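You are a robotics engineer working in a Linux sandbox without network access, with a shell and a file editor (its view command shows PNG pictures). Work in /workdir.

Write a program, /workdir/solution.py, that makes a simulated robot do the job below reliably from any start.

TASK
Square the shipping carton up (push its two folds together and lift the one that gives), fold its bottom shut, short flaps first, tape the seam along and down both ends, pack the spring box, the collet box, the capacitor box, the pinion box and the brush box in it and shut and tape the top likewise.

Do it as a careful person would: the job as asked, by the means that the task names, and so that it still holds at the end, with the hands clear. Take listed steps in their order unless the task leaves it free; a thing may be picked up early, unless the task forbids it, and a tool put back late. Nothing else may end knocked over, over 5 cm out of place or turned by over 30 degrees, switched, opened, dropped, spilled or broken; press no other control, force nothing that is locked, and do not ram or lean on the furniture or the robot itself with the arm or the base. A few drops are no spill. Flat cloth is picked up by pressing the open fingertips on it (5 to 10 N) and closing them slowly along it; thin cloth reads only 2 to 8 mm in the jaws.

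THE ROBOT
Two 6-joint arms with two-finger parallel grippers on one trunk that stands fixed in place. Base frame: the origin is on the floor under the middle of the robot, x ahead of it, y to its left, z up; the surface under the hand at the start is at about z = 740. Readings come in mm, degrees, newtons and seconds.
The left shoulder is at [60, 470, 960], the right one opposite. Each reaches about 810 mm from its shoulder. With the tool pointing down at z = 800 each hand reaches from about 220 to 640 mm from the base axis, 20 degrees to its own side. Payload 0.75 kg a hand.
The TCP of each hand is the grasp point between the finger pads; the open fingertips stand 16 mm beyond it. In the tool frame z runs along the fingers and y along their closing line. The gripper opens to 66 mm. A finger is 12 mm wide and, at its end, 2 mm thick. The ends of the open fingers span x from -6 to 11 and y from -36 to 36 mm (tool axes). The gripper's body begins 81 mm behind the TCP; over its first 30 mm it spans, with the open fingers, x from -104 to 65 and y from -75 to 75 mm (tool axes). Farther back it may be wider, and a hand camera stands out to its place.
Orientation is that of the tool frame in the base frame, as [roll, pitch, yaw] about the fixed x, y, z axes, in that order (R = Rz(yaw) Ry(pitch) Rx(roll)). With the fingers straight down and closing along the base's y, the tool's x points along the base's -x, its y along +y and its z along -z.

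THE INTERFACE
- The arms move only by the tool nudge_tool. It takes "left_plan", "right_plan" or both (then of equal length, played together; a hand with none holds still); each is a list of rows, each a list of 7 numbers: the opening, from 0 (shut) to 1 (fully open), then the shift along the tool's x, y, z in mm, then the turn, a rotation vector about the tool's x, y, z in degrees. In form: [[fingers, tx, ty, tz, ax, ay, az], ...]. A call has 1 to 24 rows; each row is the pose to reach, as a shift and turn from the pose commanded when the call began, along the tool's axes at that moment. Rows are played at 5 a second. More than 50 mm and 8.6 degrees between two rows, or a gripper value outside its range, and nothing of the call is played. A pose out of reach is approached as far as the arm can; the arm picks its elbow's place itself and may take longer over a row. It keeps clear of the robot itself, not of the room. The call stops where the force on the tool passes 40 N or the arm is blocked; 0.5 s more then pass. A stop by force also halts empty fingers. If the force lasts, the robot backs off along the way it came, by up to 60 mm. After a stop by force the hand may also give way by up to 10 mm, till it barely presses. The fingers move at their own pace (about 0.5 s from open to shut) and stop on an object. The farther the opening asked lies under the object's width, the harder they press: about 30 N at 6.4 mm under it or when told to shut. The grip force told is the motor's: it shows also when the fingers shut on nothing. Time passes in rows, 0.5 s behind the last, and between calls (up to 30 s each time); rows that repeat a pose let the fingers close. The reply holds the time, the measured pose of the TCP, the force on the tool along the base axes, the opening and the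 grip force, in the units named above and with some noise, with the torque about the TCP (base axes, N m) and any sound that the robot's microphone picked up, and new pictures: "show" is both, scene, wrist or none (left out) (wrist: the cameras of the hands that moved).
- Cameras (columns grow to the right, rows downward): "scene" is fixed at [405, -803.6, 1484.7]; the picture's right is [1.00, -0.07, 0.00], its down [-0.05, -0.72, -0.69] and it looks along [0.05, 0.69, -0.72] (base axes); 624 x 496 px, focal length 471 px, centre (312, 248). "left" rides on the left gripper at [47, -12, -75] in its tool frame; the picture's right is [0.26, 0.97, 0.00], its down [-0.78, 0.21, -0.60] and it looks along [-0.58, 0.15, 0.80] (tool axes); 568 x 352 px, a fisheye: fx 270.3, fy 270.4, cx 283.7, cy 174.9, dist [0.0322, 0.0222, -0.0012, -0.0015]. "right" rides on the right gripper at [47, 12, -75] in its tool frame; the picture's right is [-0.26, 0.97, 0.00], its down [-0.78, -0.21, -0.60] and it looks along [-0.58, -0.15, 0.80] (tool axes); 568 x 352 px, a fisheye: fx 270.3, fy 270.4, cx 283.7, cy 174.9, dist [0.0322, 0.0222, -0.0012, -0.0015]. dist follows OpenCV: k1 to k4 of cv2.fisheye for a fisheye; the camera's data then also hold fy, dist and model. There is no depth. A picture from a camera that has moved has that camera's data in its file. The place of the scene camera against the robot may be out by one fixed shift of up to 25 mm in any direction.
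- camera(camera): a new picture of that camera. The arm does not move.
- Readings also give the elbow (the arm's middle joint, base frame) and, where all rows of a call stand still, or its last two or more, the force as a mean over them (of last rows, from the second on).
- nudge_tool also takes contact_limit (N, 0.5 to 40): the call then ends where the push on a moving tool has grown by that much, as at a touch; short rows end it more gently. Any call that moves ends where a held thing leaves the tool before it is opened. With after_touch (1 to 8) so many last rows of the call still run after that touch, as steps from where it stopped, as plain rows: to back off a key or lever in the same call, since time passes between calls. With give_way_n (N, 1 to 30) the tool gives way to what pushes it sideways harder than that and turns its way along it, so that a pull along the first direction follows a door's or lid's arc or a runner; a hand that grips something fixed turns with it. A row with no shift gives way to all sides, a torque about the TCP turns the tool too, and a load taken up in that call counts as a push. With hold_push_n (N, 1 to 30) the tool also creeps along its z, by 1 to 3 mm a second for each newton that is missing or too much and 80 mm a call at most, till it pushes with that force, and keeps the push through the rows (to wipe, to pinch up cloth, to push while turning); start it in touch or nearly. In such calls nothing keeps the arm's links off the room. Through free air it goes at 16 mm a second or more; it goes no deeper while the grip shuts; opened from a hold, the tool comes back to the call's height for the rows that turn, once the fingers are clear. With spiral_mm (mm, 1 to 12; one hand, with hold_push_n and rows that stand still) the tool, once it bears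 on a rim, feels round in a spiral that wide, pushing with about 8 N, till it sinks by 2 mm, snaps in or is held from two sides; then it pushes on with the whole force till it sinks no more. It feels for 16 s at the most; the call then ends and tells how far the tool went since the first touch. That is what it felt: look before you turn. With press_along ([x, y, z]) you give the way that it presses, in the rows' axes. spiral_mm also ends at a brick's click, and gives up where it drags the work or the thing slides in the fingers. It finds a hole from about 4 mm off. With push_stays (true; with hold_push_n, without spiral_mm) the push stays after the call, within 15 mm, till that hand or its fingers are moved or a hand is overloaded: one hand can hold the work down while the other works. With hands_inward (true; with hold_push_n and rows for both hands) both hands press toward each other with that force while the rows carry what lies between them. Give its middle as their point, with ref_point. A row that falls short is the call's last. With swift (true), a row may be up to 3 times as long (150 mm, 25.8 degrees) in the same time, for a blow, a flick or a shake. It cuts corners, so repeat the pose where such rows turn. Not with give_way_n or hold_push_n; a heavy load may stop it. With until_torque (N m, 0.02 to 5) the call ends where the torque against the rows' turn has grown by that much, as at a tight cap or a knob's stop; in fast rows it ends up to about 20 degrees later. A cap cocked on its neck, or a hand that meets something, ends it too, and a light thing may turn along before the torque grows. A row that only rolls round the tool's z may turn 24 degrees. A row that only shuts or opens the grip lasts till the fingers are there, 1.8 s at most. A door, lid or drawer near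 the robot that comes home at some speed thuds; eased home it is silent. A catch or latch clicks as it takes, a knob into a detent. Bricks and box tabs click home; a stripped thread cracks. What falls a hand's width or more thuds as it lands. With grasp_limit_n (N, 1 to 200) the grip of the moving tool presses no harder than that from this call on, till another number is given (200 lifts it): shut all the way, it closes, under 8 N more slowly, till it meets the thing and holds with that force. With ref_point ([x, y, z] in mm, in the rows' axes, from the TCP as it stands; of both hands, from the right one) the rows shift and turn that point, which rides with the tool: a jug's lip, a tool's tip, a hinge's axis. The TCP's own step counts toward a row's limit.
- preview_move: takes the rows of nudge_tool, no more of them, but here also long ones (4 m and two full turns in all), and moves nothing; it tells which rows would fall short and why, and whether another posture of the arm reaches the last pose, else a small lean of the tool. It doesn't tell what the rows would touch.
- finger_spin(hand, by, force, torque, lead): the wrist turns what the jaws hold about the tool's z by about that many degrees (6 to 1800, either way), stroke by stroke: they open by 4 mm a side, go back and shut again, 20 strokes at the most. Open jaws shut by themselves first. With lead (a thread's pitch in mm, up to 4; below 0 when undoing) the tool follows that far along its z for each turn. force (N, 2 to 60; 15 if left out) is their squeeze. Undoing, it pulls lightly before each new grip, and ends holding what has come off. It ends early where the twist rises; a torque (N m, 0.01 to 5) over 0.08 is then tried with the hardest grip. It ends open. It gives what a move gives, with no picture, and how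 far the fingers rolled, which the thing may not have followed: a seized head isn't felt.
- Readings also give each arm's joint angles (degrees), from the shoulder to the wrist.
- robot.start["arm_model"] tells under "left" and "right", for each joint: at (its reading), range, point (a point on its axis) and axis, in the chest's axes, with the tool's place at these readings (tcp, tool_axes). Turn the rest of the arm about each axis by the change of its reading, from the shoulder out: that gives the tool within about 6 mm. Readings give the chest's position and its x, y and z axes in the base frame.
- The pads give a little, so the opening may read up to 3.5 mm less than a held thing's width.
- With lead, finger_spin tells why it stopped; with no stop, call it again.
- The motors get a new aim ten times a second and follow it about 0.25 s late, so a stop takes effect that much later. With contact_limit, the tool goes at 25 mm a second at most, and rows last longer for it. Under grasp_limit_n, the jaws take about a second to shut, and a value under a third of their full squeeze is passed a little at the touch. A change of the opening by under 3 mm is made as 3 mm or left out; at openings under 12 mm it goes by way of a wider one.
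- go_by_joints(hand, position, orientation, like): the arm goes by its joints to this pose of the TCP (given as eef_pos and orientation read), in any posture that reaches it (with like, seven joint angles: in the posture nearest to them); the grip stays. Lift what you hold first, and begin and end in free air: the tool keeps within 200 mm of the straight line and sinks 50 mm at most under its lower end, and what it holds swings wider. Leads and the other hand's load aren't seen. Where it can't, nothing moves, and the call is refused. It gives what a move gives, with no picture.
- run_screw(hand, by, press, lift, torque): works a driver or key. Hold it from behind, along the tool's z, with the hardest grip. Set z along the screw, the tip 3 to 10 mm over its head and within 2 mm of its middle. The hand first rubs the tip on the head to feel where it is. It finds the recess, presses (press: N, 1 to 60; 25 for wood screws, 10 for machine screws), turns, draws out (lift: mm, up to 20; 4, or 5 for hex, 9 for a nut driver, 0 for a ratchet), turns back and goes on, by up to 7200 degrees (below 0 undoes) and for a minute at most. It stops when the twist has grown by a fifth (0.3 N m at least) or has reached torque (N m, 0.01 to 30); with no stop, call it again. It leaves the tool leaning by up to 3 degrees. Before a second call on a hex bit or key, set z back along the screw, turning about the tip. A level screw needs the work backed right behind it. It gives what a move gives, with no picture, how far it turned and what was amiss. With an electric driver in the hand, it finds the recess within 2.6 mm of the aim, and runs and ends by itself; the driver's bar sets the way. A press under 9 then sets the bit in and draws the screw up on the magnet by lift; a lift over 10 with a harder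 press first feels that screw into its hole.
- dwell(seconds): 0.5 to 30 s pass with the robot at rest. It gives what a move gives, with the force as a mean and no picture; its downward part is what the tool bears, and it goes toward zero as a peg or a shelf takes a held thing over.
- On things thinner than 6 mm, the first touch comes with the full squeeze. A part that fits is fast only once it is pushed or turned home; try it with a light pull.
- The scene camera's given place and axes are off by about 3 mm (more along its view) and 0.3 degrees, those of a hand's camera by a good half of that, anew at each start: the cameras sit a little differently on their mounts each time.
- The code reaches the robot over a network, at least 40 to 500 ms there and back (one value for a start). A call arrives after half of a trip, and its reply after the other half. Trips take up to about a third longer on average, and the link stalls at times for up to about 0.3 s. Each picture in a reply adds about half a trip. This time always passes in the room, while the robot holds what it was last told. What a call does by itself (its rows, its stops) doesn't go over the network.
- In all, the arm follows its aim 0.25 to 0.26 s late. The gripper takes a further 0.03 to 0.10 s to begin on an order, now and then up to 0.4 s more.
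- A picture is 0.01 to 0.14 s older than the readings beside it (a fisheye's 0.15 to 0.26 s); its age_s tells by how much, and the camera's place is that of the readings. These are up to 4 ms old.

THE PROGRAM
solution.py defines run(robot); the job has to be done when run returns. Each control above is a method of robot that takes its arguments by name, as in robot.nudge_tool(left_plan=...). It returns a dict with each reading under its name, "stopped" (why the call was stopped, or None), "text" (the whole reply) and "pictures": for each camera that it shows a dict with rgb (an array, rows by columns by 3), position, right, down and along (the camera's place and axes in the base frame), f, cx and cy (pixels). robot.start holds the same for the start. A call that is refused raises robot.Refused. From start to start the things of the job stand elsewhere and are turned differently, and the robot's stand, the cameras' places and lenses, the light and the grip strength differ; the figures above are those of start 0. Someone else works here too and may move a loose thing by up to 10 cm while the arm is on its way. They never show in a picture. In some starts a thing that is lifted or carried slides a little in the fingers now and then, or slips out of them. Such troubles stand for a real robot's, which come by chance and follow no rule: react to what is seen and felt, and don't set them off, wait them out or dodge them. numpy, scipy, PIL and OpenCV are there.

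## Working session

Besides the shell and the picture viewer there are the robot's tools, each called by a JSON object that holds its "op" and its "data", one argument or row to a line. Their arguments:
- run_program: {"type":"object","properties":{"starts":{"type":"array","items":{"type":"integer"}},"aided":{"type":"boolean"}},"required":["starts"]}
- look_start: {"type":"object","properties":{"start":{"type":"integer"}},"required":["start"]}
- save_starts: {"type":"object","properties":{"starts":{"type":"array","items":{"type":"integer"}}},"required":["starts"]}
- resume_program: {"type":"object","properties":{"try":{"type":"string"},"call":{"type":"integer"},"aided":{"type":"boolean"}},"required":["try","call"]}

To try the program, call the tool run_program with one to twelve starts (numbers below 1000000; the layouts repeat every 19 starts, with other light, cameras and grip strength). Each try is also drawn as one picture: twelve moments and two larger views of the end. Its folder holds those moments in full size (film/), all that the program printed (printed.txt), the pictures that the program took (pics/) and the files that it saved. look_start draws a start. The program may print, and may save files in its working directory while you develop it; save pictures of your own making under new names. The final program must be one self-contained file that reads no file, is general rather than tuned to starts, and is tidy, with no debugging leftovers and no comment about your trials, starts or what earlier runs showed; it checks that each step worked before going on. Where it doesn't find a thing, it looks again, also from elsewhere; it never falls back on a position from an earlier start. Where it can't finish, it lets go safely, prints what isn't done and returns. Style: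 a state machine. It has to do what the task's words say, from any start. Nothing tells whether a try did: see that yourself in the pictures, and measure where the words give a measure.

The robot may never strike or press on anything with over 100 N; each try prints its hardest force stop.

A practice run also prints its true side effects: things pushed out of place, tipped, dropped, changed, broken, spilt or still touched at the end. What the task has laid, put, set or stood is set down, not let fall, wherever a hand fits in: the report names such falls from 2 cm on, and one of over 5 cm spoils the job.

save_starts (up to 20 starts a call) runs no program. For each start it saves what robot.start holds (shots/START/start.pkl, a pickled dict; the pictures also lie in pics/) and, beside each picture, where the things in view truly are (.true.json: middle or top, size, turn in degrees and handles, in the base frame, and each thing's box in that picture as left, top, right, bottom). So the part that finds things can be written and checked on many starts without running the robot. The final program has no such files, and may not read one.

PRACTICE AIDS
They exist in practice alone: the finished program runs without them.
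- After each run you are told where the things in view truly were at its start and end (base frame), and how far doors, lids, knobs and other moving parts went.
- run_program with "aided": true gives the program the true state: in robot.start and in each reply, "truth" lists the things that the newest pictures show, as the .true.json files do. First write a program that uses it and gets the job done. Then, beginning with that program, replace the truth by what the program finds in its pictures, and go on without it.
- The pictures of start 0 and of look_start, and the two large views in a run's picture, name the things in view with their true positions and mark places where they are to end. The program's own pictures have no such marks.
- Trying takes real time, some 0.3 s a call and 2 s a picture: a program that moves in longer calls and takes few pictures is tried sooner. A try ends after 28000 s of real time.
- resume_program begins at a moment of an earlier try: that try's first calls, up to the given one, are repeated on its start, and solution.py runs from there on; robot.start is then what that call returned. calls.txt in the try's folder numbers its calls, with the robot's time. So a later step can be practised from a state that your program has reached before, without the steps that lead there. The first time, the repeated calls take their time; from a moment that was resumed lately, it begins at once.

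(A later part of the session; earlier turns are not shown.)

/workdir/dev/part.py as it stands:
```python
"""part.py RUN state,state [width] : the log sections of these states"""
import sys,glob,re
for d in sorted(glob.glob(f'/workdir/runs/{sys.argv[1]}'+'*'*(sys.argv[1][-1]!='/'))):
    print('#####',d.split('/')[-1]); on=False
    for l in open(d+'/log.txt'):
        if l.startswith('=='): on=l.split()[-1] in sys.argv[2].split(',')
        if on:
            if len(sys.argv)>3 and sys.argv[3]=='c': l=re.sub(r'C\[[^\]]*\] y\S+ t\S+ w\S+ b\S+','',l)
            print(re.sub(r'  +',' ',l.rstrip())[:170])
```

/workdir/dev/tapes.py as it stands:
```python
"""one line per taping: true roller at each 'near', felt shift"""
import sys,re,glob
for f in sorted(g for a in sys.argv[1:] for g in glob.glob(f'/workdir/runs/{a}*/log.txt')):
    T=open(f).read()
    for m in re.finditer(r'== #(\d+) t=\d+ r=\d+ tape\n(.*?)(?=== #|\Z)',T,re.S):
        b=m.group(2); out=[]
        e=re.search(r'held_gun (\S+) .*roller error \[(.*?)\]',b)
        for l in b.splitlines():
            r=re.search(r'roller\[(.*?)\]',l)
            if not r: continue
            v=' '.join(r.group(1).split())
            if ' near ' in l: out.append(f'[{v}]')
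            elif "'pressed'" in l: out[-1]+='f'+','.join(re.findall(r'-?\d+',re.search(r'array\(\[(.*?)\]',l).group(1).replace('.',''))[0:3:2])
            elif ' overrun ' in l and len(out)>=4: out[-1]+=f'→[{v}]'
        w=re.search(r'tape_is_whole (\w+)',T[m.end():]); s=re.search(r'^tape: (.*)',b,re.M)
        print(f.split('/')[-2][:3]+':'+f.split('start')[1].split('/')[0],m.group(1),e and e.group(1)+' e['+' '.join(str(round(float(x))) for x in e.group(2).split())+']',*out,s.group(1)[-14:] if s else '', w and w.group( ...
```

{"op": "run_program", "data": {
  "starts": [29,37,21,22,26,27,43,50],
  "aided": true
}}

```text
start 29: the program ran to its end; ended at 1911 s after 815 calls; force stops 0; side effects: none; picture: runs/109_start29/film.png
truly, at the start (base frame, mm): spring box middle [365.0, 93.0, 753.0], turned -57.0 degrees; shipping carton inside top [430.0, -108.0, 818.0], turned -86.0 degrees; collet box middle [280.0, 202.0, 755.0], turned -97.0 degrees; capacitor box middle [364.0, 192.0, 756.0], turned -81.0 degrees; pinion box middle [465.0, 216.0, 758.0], turned 149.0 degrees; brush box middle [577.0, 66.0, 752.0], turned 164.0 degrees; shipping carton left bottom flap middle [387.0, -76.0, 748.0], turned to 0.0 degrees (shut 90.0, open 0.0); shipping carton front bottom flap middle [385.0, -111.0, 742.0], turned to 0.0 degrees (shut 90.0, open 0.0); shipping carton back bottom flap middle [395.0, -261.0, 751.0], turned to 0.0 degrees (shut 90.0, open 0.0); shipping carton left wall middle [469.0, -70.0, 748.0], turned to 2.0 degrees (shut 90.0, open 0.0); shipping carton right bottom flap middle [401.0, -295.0, 744.0], turned to -0.0 degrees (shut 90.0, open 0.0); shipping carton back wall middle [481.0, -255.0, 751.0], turned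 to 178.0 degrees (shut 90.0, open 0.0); shipping carton right wall middle [484.0, -290.0, 744.0], turned to 2.0 degrees (shut 90.0, open 0.0); shipping carton left top flap middle [551.0, -65.0, 748.0], turned to 0.0 degrees (shut 90.0, open 0.0); shipping carton front top flap middle [558.0, -100.0, 742.0], turned to 0.0 degrees (shut 90.0, open 0.0); shipping carton back top flap middle [568.0, -249.0, 751.0], turned to 0.0 degrees (shut 90.0, open 0.0)
truly, at the end (base frame, mm): shipping carton middle [501.0, -94.0, 790.0], turned -44.0 degrees; shipping carton inside top [448.0, -150.0, 748.0], turned -44.0 degrees
truly, parts that move: shipping carton left bottom flap turns from 90 (shut) to 0 (open) degrees: 0 at the start, -1.2 to 143.3 on the way, 89.7 at the end; shipping carton front bottom flap turns from 90 (shut) to 0 (open) degrees: 0 at the start, -1.5 to 90.3 on the way, 90 at the end; shipping carton back bottom flap turns from 90 (shut) to 0 (open) degrees: 0 at the start, -6.3 to 90.3 on the way, 90 at the end; shipping carton left wall turns from 90 (shut) to 0 (open) degrees: 2 at the start, 2 to 135 on the way, 87.4 at the end; shipping carton right bottom flap turns from 90 (shut) to 0 (open) degrees: -0 at the start, -3.9 to 145.5 on the way, 89.7 at the end; shipping carton back wall turns from 90 (shut) to 0 (open) degrees: 178 at the start, 45 to 178 on the way, 92.6 at the end; shipping carton right wall turns from 90 (shut) to 0 (open) degrees: 2 at the start, 2 to 135 on the way, 87.4 at the end; shipping carton left top flap turns from 90 (shut) to 0 (open) degrees: 0 at the start, 0 to 142.5 on the way, 90 at the end
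The carton is packed, shut and taped.
end r=1450 cpu=77

start 37: the program ran to its end; ended at 2151 s after 885 calls; force stops 0; side effects: none; picture: runs/109_start37/film.png
truly, at the start (base frame, mm): shipping carton middle [463.0, -45.0, 742.0], turned -90.0 degrees; spring box middle [440.0, 269.0, 753.0], turned -82.0 degrees; shipping carton inside top [421.0, -45.0, 818.0], turned -90.0 degrees; collet box middle [370.0, 283.0, 755.0], turned -106.0 degrees; capacitor box middle [462.0, 148.0, 756.0], turned -169.0 degrees; pinion box middle [515.0, 281.0, 758.0], turned -7.0 degrees; brush box middle [593.0, 277.0, 752.0], turned 98.0 degrees; shipping carton left bottom flap middle [381.0, -9.0, 748.0], turned to 0.0 degrees (shut 90.0, open 0.0); shipping carton front bottom flap middle [377.0, -44.0, 742.0], turned to 0.0 degrees (shut 90.0, open 0.0); shipping carton left wall middle [463.0, -10.0, 748.0], turned to 2.0 degrees (shut 90.0, open 0.0); shipping carton back bottom flap middle [376.0, -194.0, 751.0], turned to 0.0 degrees (shut 90.0, open 0.0); shipping carton back wall middle [462.0, -195.0, 751.0], turned to 178.0 degrees (shut 90.0, open 0.0); shipping carton left top flap middle [546.0, -10.0, 748.0], turned to 0.0 degrees (shut 90.0, open 0.0); shipping carton front top flap middle [550.0, -45.0, 742.0], turned to 0.0 degrees (shut 90.0, open 0.0); shipping carton back top flap middle [549.0, -195.0, 751.0], turned to 0.0 degrees (shut 90.0, open 0.0)
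truly, at the end (base frame, mm): shipping carton middle [488.0, -105.0, 790.0], turned -41.0 degrees; shipping carton inside top [437.0, -163.0, 748.0], turned -41.0 degrees
truly, parts that move: shipping carton left bottom flap turns from 90 (shut) to 0 (open) degrees: 0 at the start, -3 to 142.5 on the way, 89.7 at the end; shipping carton front bottom flap turns from 90 (shut) to 0 (open) degrees: 0 at the start, -2.6 to 90.3 on the way, 90 at the end; shipping carton left wall turns from 90 (shut) to 0 (open) degrees: 2 at the start, 2 to 135 on the way, 88.2 at the end; shipping carton back bottom flap turns from 90 (shut) to 0 (open) degrees: 0 at the start, -7.9 to 90.3 on the way, 90 at the end; shipping carton back wall turns from 90 (shut) to 0 (open) degrees: 178 at the start, 45 to 178 on the way, 91.8 at the end; shipping carton left top flap turns from 90 (shut) to 0 (open) degrees: 0 at the start, -2.1 to 142.6 on the way, 90 at the end; shipping carton front top flap turns from 90 (shut) to 0 (open) degrees: 0 at the start, -112.7 to 90.3 on the way, 90.3 at the end; shipping carton back top flap turns from 90 (shut) to 0 (open) degrees: 0 at the start, -95.3 to 90.3 on the way, 90.1 at the end
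pack: the fingers have missed the pinion box
The carton is packed, shut and taped.
end r=1583 cpu=78

start 21: the program ran to its end; ended at 2129 s after 837 calls; force stops 0; side effects: none; picture: runs/109_start21/film.png
truly, at the start (base frame, mm): shipping carton middle [418.0, -123.0, 742.0], turned -68.0 degrees; spring box middle [561.0, 24.0, 753.0], turned -179.0 degrees; shipping carton inside top [379.0, -138.0, 818.0], turned -68.0 degrees; collet box middle [368.0, 153.0, 755.0], turned -89.0 degrees; capacitor box middle [404.0, 54.0, 756.0], turned 13.0 degrees; pinion box middle [285.0, 187.0, 758.0], turned 83.0 degrees; brush box middle [524.0, 211.0, 752.0], turned -101.0 degrees; shipping carton back bottom flap middle [394.0, -294.0, 751.0], turned to 0.0 degrees (shut 90.0, open 0.0); shipping carton front bottom flap middle [338.0, -155.0, 742.0], turned to 0.0 degrees (shut 90.0, open 0.0); shipping carton left bottom flap middle [328.0, -121.0, 748.0], turned to 0.0 degrees (shut 90.0, open 0.0); shipping carton back wall middle [474.0, -262.0, 751.0], turned to 178.0 degrees (shut 90.0, open 0.0); shipping carton right bottom flap middle [411.0, -325.0, 744.0], turned to -0.0 degrees (shut 90.0, open 0.0); shipping carton left wall middle [405.0, -90.0, 748.0], turned to 2.0 degrees (shut 90.0, open 0.0); shipping carton right wall middle [487.0, -295.0, 744.0], turned to 2.0 degrees (shut 90.0, open 0.0); shipping carton back top flap middle [554.0, -230.0, 751.0], turned to 0.0 degrees (shut 90.0, open 0.0); shipping carton front top flap middle [498.0, -90.0, 742.0], turned to 0.0 degrees (shut 90.0, open 0.0)
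truly, at the end (base frame, mm): shipping carton middle [502.0, -99.0, 790.0], turned -44.0 degrees; shipping carton inside top [449.0, -154.0, 748.0], turned -44.0 degrees
truly, parts that move: shipping carton back bottom flap turns from 90 (shut) to 0 (open) degrees: 0 at the start, -6 to 90.3 on the way, 90 at the end; shipping carton front bottom flap turns from 90 (shut) to 0 (open) degrees: 0 at the start, -1.5 to 90.3 on the way, 90 at the end; shipping carton left bottom flap turns from 90 (shut) to 0 (open) degrees: 0 at the start, -2.3 to 143 on the way, 89.7 at the end; shipping carton back wall turns from 90 (shut) to 0 (open) degrees: 178 at the start, 45 to 178 on the way, 91 at the end; shipping carton right bottom flap turns from 90 (shut) to 0 (open) degrees: -0 at the start, -4.6 to 142.6 on the way, 89.7 at the end; shipping carton left wall turns from 90 (shut) to 0 (open) degrees: 2 at the start, 2 to 135 on the way, 89 at the end; shipping carton right wall turns from 90 (shut) to 0 (open) degrees: 2 at the start, 2 to 135 on the way, 89 at the end; shipping carton back top flap turns from 90 (shut) to 0 (open) degrees: 0 at the start, -103 to 90.4 on the way, 90.1 at the end
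clear: the fingers have missed the spring box
The carton is packed, shut and taped.
end r=1580 cpu=78

start 22: the program ran to its end; ended at 2288 s after 916 calls; force stops 0; side effects: none; picture: runs/109_start22/film.png
truly, at the start (base frame, mm): shipping carton middle [446.0, -96.0, 742.0], turned -85.0 degrees; spring box middle [297.0, 55.0, 753.0], turned -163.0 degrees; shipping carton inside top [404.0, -99.0, 818.0], turned -85.0 degrees; collet box middle [335.0, 126.0, 755.0], turned -9.0 degrees; capacitor box middle [292.0, -123.0, 756.0], turned 103.0 degrees; pinion box middle [427.0, 126.0, 758.0], turned 165.0 degrees; brush box middle [501.0, 121.0, 752.0], turned 69.0 degrees; shipping carton left bottom flap middle [361.0, -68.0, 748.0], turned to 0.0 degrees (shut 90.0, open 0.0); shipping carton left wall middle [443.0, -61.0, 748.0], turned to 2.0 degrees (shut 90.0, open 0.0); shipping carton front bottom flap middle [360.0, -103.0, 742.0], turned to 0.0 degrees (shut 90.0, open 0.0); shipping carton back bottom flap middle [373.0, -252.0, 751.0], turned to 0.0 degrees (shut 90.0, open 0.0); shipping carton left top flap middle [525.0, -53.0, 748.0], turned to 0.0 degrees (shut 90.0, open 0.0); shipping carton right bottom flap middle [380.0, -287.0, 744.0], turned to -0.0 degrees (shut 90.0, open 0.0); shipping carton back wall middle [459.0, -245.0, 751.0], turned to 178.0 degrees (shut 90.0, open 0.0); shipping carton front top flap middle [532.0, -88.0, 742.0], turned to 0.0 degrees (shut 90.0, open 0.0); shipping carton right wall middle [462.0, -280.0, 744.0], turned to 2.0 degrees (shut 90.0, open 0.0)
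truly, at the end (base frame, mm): shipping carton middle [489.0, -100.0, 790.0], turned -39.0 degrees; shipping carton inside top [441.0, -160.0, 748.0], turned -39.0 degrees
truly, parts that move: shipping carton left bottom flap turns from 90 (shut) to 0 (open) degrees: 0 at the start, -1.6 to 142.5 on the way, 89.7 at the end; shipping carton left wall turns from 90 (shut) to 0 (open) degrees: 2 at the start, 2 to 135 on the way, 88.3 at the end; shipping carton front bottom flap turns from 90 (shut) to 0 (open) degrees: 0 at the start, -0.6 to 90.3 on the way, 90 at the end; shipping carton back bottom flap turns from 90 (shut) to 0 (open) degrees: 0 at the start, -7.8 to 90.3 on the way, 90 at the end; shipping carton left top flap turns from 90 (shut) to 0 (open) degrees: 0 at the start, -0.4 to 142.5 on the way, 90 at the end; shipping carton right bottom flap turns from 90 (shut) to 0 (open) degrees: -0 at the start, -3.1 to 145.4 on the way, 89.7 at the end; shipping carton back wall turns from 90 (shut) to 0 (open) degrees: 178 at the start, 45 to 178 on the way, 91.7 at the end; shipping carton front top flap turns from 90 (shut) to 0 (open) degrees: 0 at the start, -89.1 to 90.4 on the way, 90.3 at the end
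pack: the fingers have missed the pinion box
seek: a box is not in sight
The carton is packed, shut and taped.
end r=1589 cpu=77

start 26: the program ran to its end; ended at 2063 s after 861 calls; force stops 0; side effects: none; picture: runs/109_start26/film.png
truly, at the start (base frame, mm): spring box middle [345.0, 177.0, 753.0], turned -82.0 degrees; shipping carton inside top [431.0, -183.0, 818.0], turned -113.0 degrees; collet box middle [399.0, 8.0, 755.0], turned -98.0 degrees; capacitor box middle [473.0, 25.0, 756.0], turned -100.0 degrees; pinion box middle [307.0, 87.0, 758.0], turned -149.0 degrees; brush box middle [564.0, -21.0, 752.0], turned -151.0 degrees; shipping carton back bottom flap middle [332.0, -304.0, 751.0], turned to 0.0 degrees (shut 90.0, open 0.0); shipping carton back wall middle [412.0, -338.0, 751.0], turned to 178.0 degrees (shut 90.0, open 0.0); shipping carton front bottom flap middle [390.0, -166.0, 742.0], turned to 0.0 degrees (shut 90.0, open 0.0); shipping carton right bottom flap middle [322.0, -338.0, 744.0], turned to -0.0 degrees (shut 90.0, open 0.0); shipping carton left bottom flap middle [407.0, -135.0, 748.0], turned to 0.0 degrees (shut 90.0, open 0.0); shipping carton right wall middle [398.0, -370.0, 744.0], turned to 2.0 degrees (shut 90.0, open 0.0); shipping carton left wall middle [483.0, -167.0, 748.0], turned to 2.0 degrees (shut 90.0, open 0.0); shipping carton back top flap middle [492.0, -371.0, 751.0], turned to 0.0 degrees (shut 90.0, open 0.0); shipping carton front top flap middle [549.0, -232.0, 742.0], turned to 0.0 degrees (shut 90.0, open 0.0); shipping carton right top flap middle [475.0, -402.0, 744.0], turned to -0.0 degrees (shut 90.0, open 0.0)
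truly, at the end (base frame, mm): shipping carton middle [489.0, -97.0, 790.0], turned -41.0 degrees; shipping carton inside top [438.0, -155.0, 748.0], turned -41.0 degrees
truly, parts that move: shipping carton back bottom flap turns from 90 (shut) to 0 (open) degrees: 0 at the start, -5.3 to 90.4 on the way, 90 at the end; shipping carton back wall turns from 90 (shut) to 0 (open) degrees: 178 at the start, 45 to 178 on the way, 92.4 at the end; shipping carton front bottom flap turns from 90 (shut) to 0 (open) degrees: 0 at the start, -1.5 to 90.3 on the way, 90 at the end; shipping carton right bottom flap turns from 90 (shut) to 0 (open) degrees: -0 at the start, -3.1 to 145.7 on the way, 89.7 at the end; shipping carton left bottom flap turns from 90 (shut) to 0 (open) degrees: 0 at the start, -3.1 to 141.7 on the way, 89.7 at the end; shipping carton right wall turns from 90 (shut) to 0 (open) degrees: 2 at the start, 2 to 135 on the way, 87.6 at the end; shipping carton left wall turns from 90 (shut) to 0 (open) degrees: 2 at the start, 2 to 135 on the way, 87.6 at the end; shipping carton back top flap turns from 90 (shut) to 0 (open) degrees: 0 at the start, -97.4 to 90.3 on the way, 90 at the end
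seek: a box is not in sight
The carton is packed, shut and taped.
end r=1547 cpu=82

start 27: the program ran to its end; ended at 2056 s after 820 calls; force stops 0; side effects: none; picture: runs/109_start27/film.png
truly, at the start (base frame, mm): shipping carton middle [503.0, -143.0, 742.0], turned -84.0 degrees; spring box middle [289.0, 111.0, 753.0], turned -153.0 degrees; shipping carton inside top [461.0, -147.0, 818.0], turned -84.0 degrees; collet box middle [384.0, 300.0, 755.0], turned -1.0 degrees; capacitor box middle [406.0, 57.0, 756.0], turned -128.0 degrees; pinion box middle [396.0, 176.0, 758.0], turned 40.0 degrees; brush box middle [547.0, 176.0, 752.0], turned -16.0 degrees; shipping carton left bottom flap middle [418.0, -116.0, 748.0], turned to 0.0 degrees (shut 90.0, open 0.0); shipping carton front bottom flap middle [417.0, -151.0, 742.0], turned to 0.0 degrees (shut 90.0, open 0.0); shipping carton back bottom flap middle [432.0, -300.0, 751.0], turned to 0.0 degrees (shut 90.0, open 0.0); shipping carton left wall middle [500.0, -108.0, 748.0], turned to 2.0 degrees (shut 90.0, open 0.0); shipping carton right bottom flap middle [439.0, -335.0, 744.0], turned to -0.0 degrees (shut 90.0, open 0.0); shipping carton back wall middle [518.0, -292.0, 751.0], turned to 178.0 degrees (shut 90.0, open 0.0); shipping carton left top flap middle [582.0, -99.0, 748.0], turned to 0.0 degrees (shut 90.0, open 0.0); shipping carton right wall middle [521.0, -327.0, 744.0], turned to 2.0 degrees (shut 90.0, open 0.0); shipping carton front top flap middle [589.0, -134.0, 742.0], turned to 0.0 degrees (shut 90.0, open 0.0)
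truly, at the end (base frame, mm): shipping carton middle [497.0, -91.0, 790.0], turned -42.0 degrees; shipping carton inside top [446.0, -147.0, 748.0], turned -42.0 degrees
truly, parts that move: shipping carton left bottom flap turns from 90 (shut) to 0 (open) degrees: 0 at the start, -0.9 to 142.7 on the way, 89.7 at the end; shipping carton front bottom flap turns from 90 (shut) to 0 (open) degrees: 0 at the start, -2.1 to 90.3 on the way, 90 at the end; shipping carton back bottom flap turns from 90 (shut) to 0 (open) degrees: 0 at the start, -8.5 to 90.3 on the way, 90 at the end; shipping carton left wall turns from 90 (shut) to 0 (open) degrees: 2 at the start, 2 to 135 on the way, 88.1 at the end; shipping carton right bottom flap turns from 90 (shut) to 0 (open) degrees: -0 at the start, -0.7 to 145.4 on the way, 89.7 at the end; shipping carton back wall turns from 90 (shut) to 0 (open) degrees: 178 at the start, 45 to 178 on the way, 91.8 at the end; shipping carton left top flap turns from 90 (shut) to 0 (open) degrees: 0 at the start, -2.1 to 142.5 on the way, 90 at the end; shipping carton right wall turns from 90 (shut) to 0 (open) degrees: 2 at the start, 2 to 135 on the way, 88.1 at the end
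seek: a box is not in sight
The carton is packed, shut and taped.
end r=1477 cpu=77

start 43: the program ran to its end; ended at 1984 s after 863 calls; force stops 0; side effects: none; picture: runs/109_start43/film.png
truly, at the start (base frame, mm): shipping carton middle [411.0, -121.0, 742.0], turned -48.0 degrees; spring box middle [374.0, 194.0, 753.0], turned 61.0 degrees; shipping carton inside top [380.0, -150.0, 818.0], turned -48.0 degrees; collet box middle [292.0, 251.0, 755.0], turned -73.0 degrees; capacitor box middle [305.0, 105.0, 756.0], turned 89.0 degrees; pinion box middle [607.0, 109.0, 758.0], turned -51.0 degrees; brush box middle [522.0, 89.0, 752.0], turned -60.0 degrees; shipping carton left bottom flap middle [326.0, -151.0, 748.0], turned to 0.0 degrees (shut 90.0, open 0.0); shipping carton front bottom flap middle [347.0, -179.0, 742.0], turned to 0.0 degrees (shut 90.0, open 0.0); shipping carton left wall middle [387.0, -95.0, 748.0], turned to 2.0 degrees (shut 90.0, open 0.0); shipping carton left top flap middle [448.0, -40.0, 748.0], turned to 0.0 degrees (shut 90.0, open 0.0); shipping carton front top flap middle [474.0, -63.0, 742.0], turned to 0.0 degrees (shut 90.0, open 0.0); shipping carton back bottom flap middle [448.0, -290.0, 751.0], turned to 0.0 degrees (shut 90.0, open 0.0); shipping carton back wall middle [512.0, -232.0, 751.0], turned to 178.0 degrees (shut 90.0, open 0.0); shipping carton right wall middle [536.0, -258.0, 744.0], turned to 2.0 degrees (shut 90.0, open 0.0); shipping carton back top flap middle [576.0, -174.0, 751.0], turned to 0.0 degrees (shut 90.0, open 0.0)
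truly, at the end (base frame, mm): shipping carton middle [483.0, -88.0, 790.0], turned -35.0 degrees; shipping carton inside top [439.0, -151.0, 748.0], turned -35.0 degrees
truly, parts that move: shipping carton left bottom flap turns from 90 (shut) to 0 (open) degrees: 0 at the start, -1.5 to 146.1 on the way, 89.7 at the end; shipping carton front bottom flap turns from 90 (shut) to 0 (open) degrees: 0 at the start, -0.2 to 90.3 on the way, 90 at the end; shipping carton left wall turns from 90 (shut) to 0 (open) degrees: 2 at the start, 2 to 135 on the way, 89 at the end; shipping carton left top flap turns from 90 (shut) to 0 (open) degrees: 0 at the start, -0.4 to 142.5 on the way, 90 at the end; shipping carton front top flap turns from 90 (shut) to 0 (open) degrees: 0 at the start, -89.5 to 90.3 on the way, 90.3 at the end; shipping carton back bottom flap turns from 90 (shut) to 0 (open) degrees: 0 at the start, -10.4 to 90.3 on the way, 90 at the end; shipping carton back wall turns from 90 (shut) to 0 (open) degrees: 178 at the start, 45 to 178 on the way, 91 at the end; shipping carton right wall turns from 90 (shut) to 0 (open) degrees: 2 at the start, 2 to 135 on the way, 89 at the end
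The carton is packed, shut and taped.
end r=1468 cpu=85

start 50: the program ran to its end; ended at 1200 s after 468 calls; force stops 0; side effects: none; picture: runs/109_start50/film.png
truly, at the start (base frame, mm): shipping carton middle [449.0, -268.0, 742.0], turned -82.0 degrees; spring box middle [457.0, 69.0, 753.0], turned 81.0 degrees; shipping carton inside top [407.0, -275.0, 818.0], turned -82.0 degrees; collet box middle [375.0, 127.0, 755.0], turned -21.0 degrees; capacitor box middle [316.0, 30.0, 756.0], turned 90.0 degrees; pinion box middle [400.0, -22.0, 758.0], turned 121.0 degrees; brush box middle [567.0, -12.0, 752.0], turned 170.0 degrees; shipping carton back bottom flap middle [385.0, -429.0, 751.0], turned to 0.0 degrees (shut 90.0, open 0.0); shipping carton back wall middle [470.0, -417.0, 751.0], turned to 178.0 degrees (shut 90.0, open 0.0); shipping carton right bottom flap middle [394.0, -464.0, 744.0], turned to -0.0 degrees (shut 90.0, open 0.0); shipping carton right wall middle [476.0, -452.0, 744.0], turned to 2.0 degrees (shut 90.0, open 0.0); shipping carton back top flap middle [556.0, -404.0, 751.0], turned to 0.0 degrees (shut 90.0, open 0.0); shipping carton front bottom flap middle [363.0, -281.0, 742.0], turned to 0.0 degrees (shut 90.0, open 0.0); shipping carton right top flap middle [557.0, -439.0, 744.0], turned to -0.0 degrees (shut 90.0, open 0.0); shipping carton left bottom flap middle [362.0, -246.0, 748.0], turned to 0.0 degrees (shut 90.0, open 0.0); shipping carton left wall middle [444.0, -234.0, 748.0], turned to 2.0 degrees (shut 90.0, open 0.0)
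truly, at the end (base frame, mm): shipping carton middle [386.0, -217.0, 864.0], turned -41.0 degrees; collet box middle [375.0, 127.0, 755.0], turned -21.0 degrees; capacitor box middle [296.0, 33.0, 756.0], turned 81.0 degrees; pinion box middle [561.0, 165.0, 758.0], turned 79.0 degrees; shipping carton front bottom flap middle [406.0, -195.0, 936.0], turned to 50.9 degrees (shut 90.0, open 0.0)
truly, parts that move: shipping carton back bottom flap turns from 90 (shut) to 0 (open) degrees: 0 at the start, -9.3 to 90.4 on the way, 53 at the end; shipping carton back wall turns from 90 (shut) to 0 (open) degrees: 178 at the start, 45 to 178 on the way, 92.6 at the end; shipping carton right bottom flap turns from 90 (shut) to 0 (open) degrees: -0 at the start, -2.8 to 143.2 on the way, 88.8 at the end; shipping carton right wall turns from 90 (shut) to 0 (open) degrees: 2 at the start, 2 to 135 on the way, 87.4 at the end; shipping carton back top flap turns from 90 (shut) to 0 (open) degrees: 0 at the start, 0 to 3.1 on the way, 0.9 at the end; shipping carton front bottom flap turns from 90 (shut) to 0 (open) degrees: 0 at the start, -1.5 to 87.1 on the way, 50.9 at the end; shipping carton right top flap turns from 90 (shut) to 0 (open) degrees: -0 at the start, -0 to -0 on the way, -0 at the end; shipping carton left bottom flap turns from 90 (shut) to 0 (open) degrees: 0 at the start, -1.5 to 143.5 on the way, 88.7 at the end
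clear: the fingers have missed the pinion box
tape: the tape gun has not tipped against the hand
tape: the tape gun has not tipped against the hand
tape: the tape gun has not tipped against the hand
tape: the tape gun has not tipped against the hand
tape: the tape gun has not tipped against the hand
Giving up at 'take_gun': the bottom is not shut and taped; the spring box is not packed; the collet box is not packed; the capacitor box is 
end r=880 cpu=41
```

```bash
cd /workdir; python dev/part.py 109_start50/ take_gun,tape,put_gun | head -120; python dev/tapes.py 109_ | head -60
```

```text
##### 
== #299 t=740 r=551 take_gun
 locate han 0.95 at [ 679. -636. 769.] ?
#306 gripped l[-1 1 1]o66 r[2 0 0]o22
== #308 t=766 r=566 tape
 held_gun 0.69 hold[-51. -17. -0.] s57 roller error [17.8 -2.9 64.5]
#322 down r[ 5 -4 12]o22 C[ 442 -157 864] y-41 t1 w87 b86/55/100/52 roller[ 635 -145 -152] lean83 hold[-48 -20 -10] s65
 locate han 0.92 at [ 677. -642. 769.] ?
tape: the tape gun has not tipped against the hand
== #332 t=834 r=616 take_gun
 locate han 0.95 at [ 678. -642. 769.] ?
#339 gripped r[3 0 0]o22
== #341 t=857 r=630 tape
 held_gun 0.68 hold[-50. -17. -4.] s56 roller error [16.9 -4.9 67.1]
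#355 down r[ 6 -4 14]o22 roller[ 633 -143 -151] lean83 hold[-46 -20 -10] s65
 locate han 0.92 at [ 674. -639. 769.] ?
tape: the tape gun has not tipped against the hand
== #365 t=924 r=682 take_gun
 locate han 0.95 at [ 675. -639. 769.] ?
#372 gripped r[0 0 0]o22
== #374 t=947 r=696 tape
 held_gun 0.73 hold[-53. -17. -2.] s57 roller error [18. -3.4 66.6]
#388 down r[ 5 -4 14]o22 roller[ 635 -142 -151] lean83 hold[-48 -20 -10] s65
 locate han 0.92 at [ 679. -641. 769.] ?
tape: the tape gun has not tipped against the hand
== #398 t=1014 r=747 take_gun
 locate han 0.95 at [ 680. -642. 769.] ?
#405 gripped r[1 0 0]o22
== #407 t=1038 r=761 tape
 held_gun 0.71 hold[-52. -17. -3.] s57 roller error [18.5 -2.9 69.2]
#421 down r[ 5 -4 13]o22 roller[ 635 -143 -151] lean84 hold[-48 -19 -9] s66
 locate han 0.92 at [ 678. -640. 769.] ?
tape: the tape gun has not tipped against the hand
== #431 t=1105 r=814 take_gun
 locate han 0.95 at [ 678. -640. 769.] ?
#440 gripped r[1 1 1]o22
== #442 t=1130 r=830 tape
 held_gun 0.69 hold[-53. -17. -4.] s56 roller error [18.5 -3.1 70.1]
#456 down r[ 6 -5 14]o22 roller[ 637 -141 -152] lean85 hold[-51 -20 -5] s66
 locate han 0.92 at [ 681. -641. 769.] ?
tape: the tape gun has not tipped against the hand
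Giving up at 'take_gun': the bottom is not shut and taped; the spring box is not packed; the collet box is not packed; the capacitor box is not packed; the pinion box is 
end r=880 cpu=41
109:21 290 0.69 e[2 2 7] [129 4 -47]f-19,0 [95 3 17]f0,-1 [24 -1 12]f0,-0 [-127 -5 -18]f13,-0→[-128 -2 -57]  True
109:21 752 0.75 e[2 1 -1] [130 -1 -49]f-20,0 [93 0 18]f0,-3 [24 -3 14]f0,-3 [-126 -7 -20]f17,-3→[-126 -7 -56]  True
109:22 253 0.70 e[2 -1 3] [130 9 -47]f-19,0 [96 4 19]f0,-4 [27 2 14]f0,-4 [-126 -1 -19]f13,-4→[-125 3 -54]  True
109:22 831 0.66 e[3 -2 -5] [129 -1 -48]f-22,0 [99 -4 21]f0,-3 [21 -2 18]f0,-4 [-130 -5 -17]f18,-4→[-125 -6 -55]  True
109:26 317 0.70 e[4 1 4] [129 6 -44]f-19,0 [93 6 18]f0,-3 [21 -1 12]f0,-3 [-125 -2 -18]f14,-3→[-127 -4 -55]  True
109:26 778 0.73 e[3 0 -4] [129 -3 -50]f-20,0 [93 -7 15]f0,-2 [20 -3 15]f0,-2 [-125 -8 -18]f14,-2→[-125 -7 -56]  True
109:27 236 0.67 e[1 -2 5] [130 7 -48]f-20,0 [96 3 16]f0,-1 [26 1 14]f0,-0 [-125 -4 -17]f11,-0→[-126 1 -54]  True
109:27 737 0.65 e[-1 -1 0] [131 2 -54]f-21,0 [95 1 12]f0,1 [22 -1 16]f0,1 [-125 -4 -18]f13,1→[-126 1 -54]  True
109:29 230 0.70 e[7 -2 4] [132 2 -43]f-21,0 [99 5 21]f0,-7 [24 6 15]f0,-7 [-127 1 -17]f15,-7→[-127 -1 -58]  True
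109:29 728 0.73 e[6 -3 0] [132 -1 -44]f-23,0 [99 1 20]f0,-7 [30 -2 15]f0,-7 [-125 -3 -17]f15,-7→[-125 -2 -57]  True
109:37 230 0.70 e[6 -6 -2] [133 -2 -43]f-27,0 [103 -6 20]f0,-6 [32 -6 15]f0,-7 [-126 -5 -18]f5,-7→[-125 0 -51]  True
109:37 801 0.86 e[12 -2 4] [127 1 -39]f-18,0 [92 0 25]f0,-12 [18 1 14]f0,-12 [-125 -1 -25]f12,-12→[-125 5 -61]  True
109:43 302 0.59 e[3 -2 2] [132 5 -45]f-21,0 [99 3 18]f0,-2 [24 -1 14]f0,-2 [-126 -7 -21]f12,-2→[-126 1 -54]  True
109:43 782 0.67 e[2 -1 -1] [128 -3 -55]f-22,0 [94 3 14]f0,2 [23 0 15]f0,2 [-126 -4 -20]f10,2→[-127 0 -57]  True
109:50 308 0.69 e[18 -3 64] ainst the hand None
109:50 341 0.68 e[17 -5 67] ainst the hand None
109:50 374 0.73 e[18 -3 67] ainst the hand None
109:50 407 0.71 e[18 -3 69] ainst the hand None
109:50 442 0.69 e[18 -3 70] ainst the hand None
```

```bash
cd /workdir; wc -l src/*.py; sed -n 770,990p src/40_job.py
```

```text
   132 src/10_geometry.py
   131 src/15_things.py
   356 src/20_arms.py
   470 src/30_vision.py
   994 src/40_job.py
  2083 total
        for stage, away in stages:
            rig.move({arm: hand(arm, stage, chosen[arm], away) for arm in rig.arms}, step=8, sweep=3)
            self.note(away)
        rig.move({arm: arm.target + 80 * Z for arm in rig.arms})
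        self.done()

    def swing(self):
        """Turns the carton so that both hands reach its ends."""
        self.shove(self.at_turning())

    def turn_over(self):
        """Squeezes the carton's ends between both hands and lays it on its side, the open flaps toward the robot."""
        rig, carton, pivot = self.rig, self.carton, np.array([0, -25.0, 2])
        lying = carton.pose @ Pose(np.zeros(3), turn(X, -90))
        lying = lying + (TABLE + Carton.WIDTH / 2 + Carton.BOARD - lying.p[2]) * Z + 20 * carton.pose.R[:, 1]
        start, end = carton.pose.at(pivot), lying.at(pivot)
        stages = [(start, 0), (start + 45 * Z, 0), (start + 45 * Z, 45), (end + 30 * Z, 90), (end + 2 * Z, 90)]

        def hand(arm, stage, choice, away=0.0):
            """Fingertips grip a wall only while they stand nearly square to it."""
            (place, roll), (dip, swing, facing) = stage, choice
            outward = self.sides[arm] * carton.pose.R[:, 0]
            pose = leaning(place + (Carton.LENGTH / 2 + Carton.BOARD + 1 + away) * outward, turn(Z, -swing) @ outward, 90 - dip)
            return pose.rolled(facing + self.sides[arm] * roll)

        def way(arm, choice):
            touch = hand(arm, stages[0], choice, 22)
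            return [touch + 100 * Z, touch] + [hand(arm, stage, choice) for stage in stages]

        def goals(stages, force, away=0.0):
            return {arm: [Goal(hand(arm, stage, chosen[arm], away), push=-force * side * carton.pose.R[:, 0]) for stage in stages]
                    for arm, side in self.sides.items()}

        choices = [(*slant, facing) for slant in ((8, 0), (8, 8), (13, 0), (13, 8)) for facing in range(-180, 180, 45)]
        chosen = {arm: rig.begin(arm, {c: way(arm, c) for c in choices}, 0.0, self.clutter(), enough=15) for arm in rig.arms}
        self.note(list(chosen.values()))
        self.confirm(*rig.arms)
        self.expect(Carton(lying @ Pose(np.zeros(3), turn(X, 180)), 180 - carton.shear, (0.0,) * 4 + (90.0,) * 4))
        rig.move(goals(stages[:1], 0, 22))
        rig.settle(rig.arms)
        rig.move(goals(stages[:1], 0), step=6)
        rig.move(goals(stages[:1], 11), step=6)
        self.note("squeezed")
        for stage in stages[1:]:
            rig.move(goals([stage], 11), step=10, sweep=5)
            self.note(stage[1:])
        rig.move(goals(stages[-1:], 0, 25), step=6)
        rig.move({arm: arm.target + 120 * Z for arm in rig.arms})
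        self.done()

    # ---- the tape

    def hold_gun(self, hold):
        """Notes how the hand lies in the gun's frame, or that it has let go."""
        arm, self.gun_hold = self.right, hold
        if hold is None:
            arm.load, arm.contact, arm.cargo = None, np.zeros(3), np.zeros((0, 4))
        else:
            arm.load, arm.contact = (Gun.WEIGHT, hold.local([20, 0, 0])), hold.local(Gun.ROLLER)
            arm.cargo = np.column_stack([hold.local(Gun.BALLS[:, :3]), Gun.BALLS[:, 3]])

    def gun_misplaced(self):
        return self.gun_home is not None and astray(self.gun, self.gun_home, 35, 20)

    def spot_gun(self, guess):
        """Finds the tape gun on the table with the camera of the hand above it."""
        handle, share = self.eyes.locate(self.eyes.views("right"), "handle", Handle(guess.pose), self.clutter(but="gun"), 56)
        self.gun = Gun(handle.pose) if share >= self.eyes.PLAIN else None

    def take_gun(self):
        """Takes the tape gun by its handle; it tips in the jaws till the handle rests against the hand."""
        rig, arm, known = self.rig, self.right, self.gun
        hand = known.pose @ Gun.grip(72)
        rig.begin(arm, {0: [hand.back(100), hand, hand + 190 * Z]}, 1.0)
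        misplaced = self.gun_misplaced()
        self.spot_gun(known)
        if self.gun is None or astray(self.gun, known, 30, 12):
            self.gun_home = self.gun_home if misplaced else None
            raise Setback("the tape gun is not where it was")
        self.gun_home = self.gun_home or self.gun
        hand, self.gun = self.gun.pose @ Gun.grip(72), None
        rig.move({arm: hand.back(50)})
        rig.settle([arm])
        rig.move({arm: hand}, step=12)
        rig.settle([arm])
        rig.jaws({arm: 0.0}, 8, grasp_limit_n=max(22 - 3 * self.tries["take_gun"], 12))
        self.note("gripped")
        if not 16 < arm.opening < 28:
            raise Setback("the fingers have missed the tape gun's handle")
        self.hold_gun(Gun.grip(34))
        rig.move({arm: hand + 190 * Z}, step=10)
        rig.jaws({arm: 0.0}, grasp_limit_n=200)

    def roller(self, place, lean, push=NO_PUSH):
        """The goal that brings the gun's roller to a place in the lid's frame."""
        lid = self.carton.lid
        attitude = lid.R @ axes(-Y, X * sin(lean) - Z * cos(lean))
        gun = Pose(lid.at(place + self.seam_shift) - attitude @ Gun.ROLLER, attitude)
        return Goal(gun @ self.gun_hold, 0.0, lid.R @ push)

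    def land(self, place, normal, lean, force):
        """Sets the roller on a face with a force, and notes where the face is felt."""
        rig, arm = self.rig, self.right
        rig.move({arm: self.roller(place + 20 * normal, lean)}, step=12)
        rig.settle([arm])
        rig.move({arm: self.roller(place + 3 * normal, lean)}, step=5)
        self.note("near")
        for _ in range(4):
            rig.move({arm: self.roller(place, lean, -force * normal)}, step=5)
            short = (arm.pose.at(arm.contact) - arm.target.at(arm.contact)) @ self.carton.lid.R @ normal
            self.seam_shift += short * normal
            self.note(("land", round(short)))
            if abs(self.seam_shift @ normal) > 36:
                raise Setback("the roller does not meet the carton")
            if abs(short) < 2.5:
                return

    def stroke(self, start, end, normal, lean, overrun=0):
        """Rolls tape on between two places on a face; where the tape is not heard to run, it tries beside that."""
        rig, arm = self.rig, self.right
        places = np.linspace(start, end, int(norm(np.subtract(end, start)) / 40) + 2) + Gun.ROLLER_RADIUS * normal
        onward, done, middle = unit(places[1] - places[0]), 0, self.seam_shift[1]
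        self.seam_shift[0] = 0
        for aside, force in ((0, 7), (0, 9), (14, 8), (-14, 8)):
            self.seam_shift[1], done = middle + aside, max(done - 1, 0)
            self.land(places[done], normal, lean, force)
            self.note(("pressed", self.seam_shift.round()))
            for place in places[done + 1:]:
                rips = rig.rips
                rig.move({arm: self.roller(place, lean, onward - force * normal)}, step=5)
                self.note("rolled")
                if rig.rips == rips:
                    break
                done += 1
            else:
                place = place + overrun * onward
                rig.move({arm: self.roller(place, lean, onward - force * normal)}, step=5)
                self.note("overrun")
            rig.move({arm: self.roller(place + 20 * normal, lean)}, step=8)
            if done == len(places) - 1:
                return
        raise Setback("the tape does not take")

    def hold_lid(self, way, force):
        """Presses the long flaps flat with the left hand."""
        self.rig.move({self.left: way[:-1] + [Goal(way[-1], push=-force * Z)]}, step=9)
        self.note("held")
        if abs(self.left.pose.p[2] - way[-1].p[2] - 5) > 15:
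            raise Setback("the flaps do not lie flat under the hand")

    def tape(self):
        """Rolls one strip up the far end, along the seam and down the near end, while the left hand holds the flaps."""
        rig, left, right, lid = self.rig, self.left, self.right, self.carton.lid
        end, self.seam_shift = Carton.LENGTH / 2 + Carton.BOARD, np.zeros(3)
        way = [self.roller(*goal) for goal in (([end + 40, 0, 75], 8), ([end + 30, 0, -55], 8), ([0, 0, 12], 12),
                                               ([-end, 0, 12], 12), ([-end - 30, 0, -55], 55))]
        rig.begin(right, {0: [goal.pose for goal in way]})
        self.peer(left, (400, 100, 1080), right.pose.at(right.contact / 2))
        hold, share = self.eyes.held_gun(self.eyes.views("scene", "left"), self.gun_hold, self.carton.blocks())
        if share >= self.eyes.FAINT - 0.1:
            self.hold_gun(hold)
        if self.gun_hold.angle_to(Gun.grip(34)) > 16:
            self.put_gun()
            raise Setback("the tape gun has not tipped against the hand")
        press = leaning(lid.at([-65, 0, 0]), lid.R @ heading(150), 45)
        edges = [self.carton.flap(flap).at([0, 0, Carton.FLAP]) for flap in (Carton.LEFT, Carton.RIGHT)]
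        astride = press + (lid.local(edges)[:, 1].mean() - 5) * lid.R[:, 1]
        rig.begin(left, {0: [astride + 95 * Z, press]}, 1.0)
        self.confirm(left)
        self.expect(self.carton.bent(range(4), 90.0))
        self.fresh_tape = True
        rig.move({left: astride + 62 * Z}, step=12)
        rig.settle([left])
        self.hold_lid([Goal(astride + 35 * Z, push=-7 * Z), press], 20)
        shut, share = self.eyes.refine(self.eyes.views("scene"), "carton", self.guesses[0], self.covers())
        if share >= self.eyes.FAINT:
            self.carton = self.carton.moved(shut.pose)
            self.expect(shut)
        self.stroke([end, 0, -49], [end, 0, -18], X, 8, overrun=24)
        rig.move({right: self.roller([end + 25, 0, 32], 10)}, step=12)
        self.stroke([end - 20, 0, 0], [5, 0, 0], Z, 12)
        aside = leaning(self.carton.lid.at([-10, 56, 0]), lid.R @ heading(135), 45)
        self.hold_lid([press + 25 * Z, Goal(aside + 25 * Z, 0.0), aside], 20)
        self.stroke([20, 0, 0], [18 - end, 0, 0], Z, 12, overrun=20)
        rig.move({right: self.roller([-end - 38, 0, 32], 55)}, step=12, sweep=4)
        self.stroke([-end, -2, -18], [-end, -2, -38], -X, 55, overrun=5)
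        self.seam_shift = np.zeros(3)
        rig.move({right: [self.roller([-end - 50, 0, 25], 50), self.roller([-end - 90, 0, 70], 30)]}, step=12)
        self.note("cut")
        rig.move({left: aside + 100 * Z})
        self.done()

    def put_gun(self):
        """Lays the tape gun down where it was found."""
        rig, arm = self.rig, self.right
        down = self.gun_home.pose @ Gun.grip(72)
        self.park(self.left)
        rig.begin(arm, {0: [down + 190 * Z, down]})
        rig.move({arm: down + 3 * Z}, step=8)
        self.note("down")
        self.hold_gun(None)
        self.gun = self.gun_home
        rig.move({arm: down}, step=5)
        rig.jaws({arm: 0.8})
        rig.move({arm: down.back(110)}, step=15)
        self.spot_gun(self.gun_home)

    def check_tape(self):
        """Looks whether the tape runs all along the seam and down both ends."""
        shut = self.carton.bent(range(4), 90.0)
        self.peer(self.left, shut.lid.at([-300, 90, 200]), shut.lid.at([-80, 0, 0]))
        self.peer(self.right, shut.lid.at([225, -160, 165]), shut.lid.at([95, 0, 0]))
        self.fresh_tape = False
        if not self.eyes.tape_is_whole(self.eyes.views("scene", "left", "right"), shut, 50 if self.tries["check_tape"] < 3 else 30):
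            self.expect()
            raise Setback("the tape is not whole")
        self.carton, self.taped = shut, self.taped + 1
        self.tries.clear()

    def note(self, what):
        pass
```

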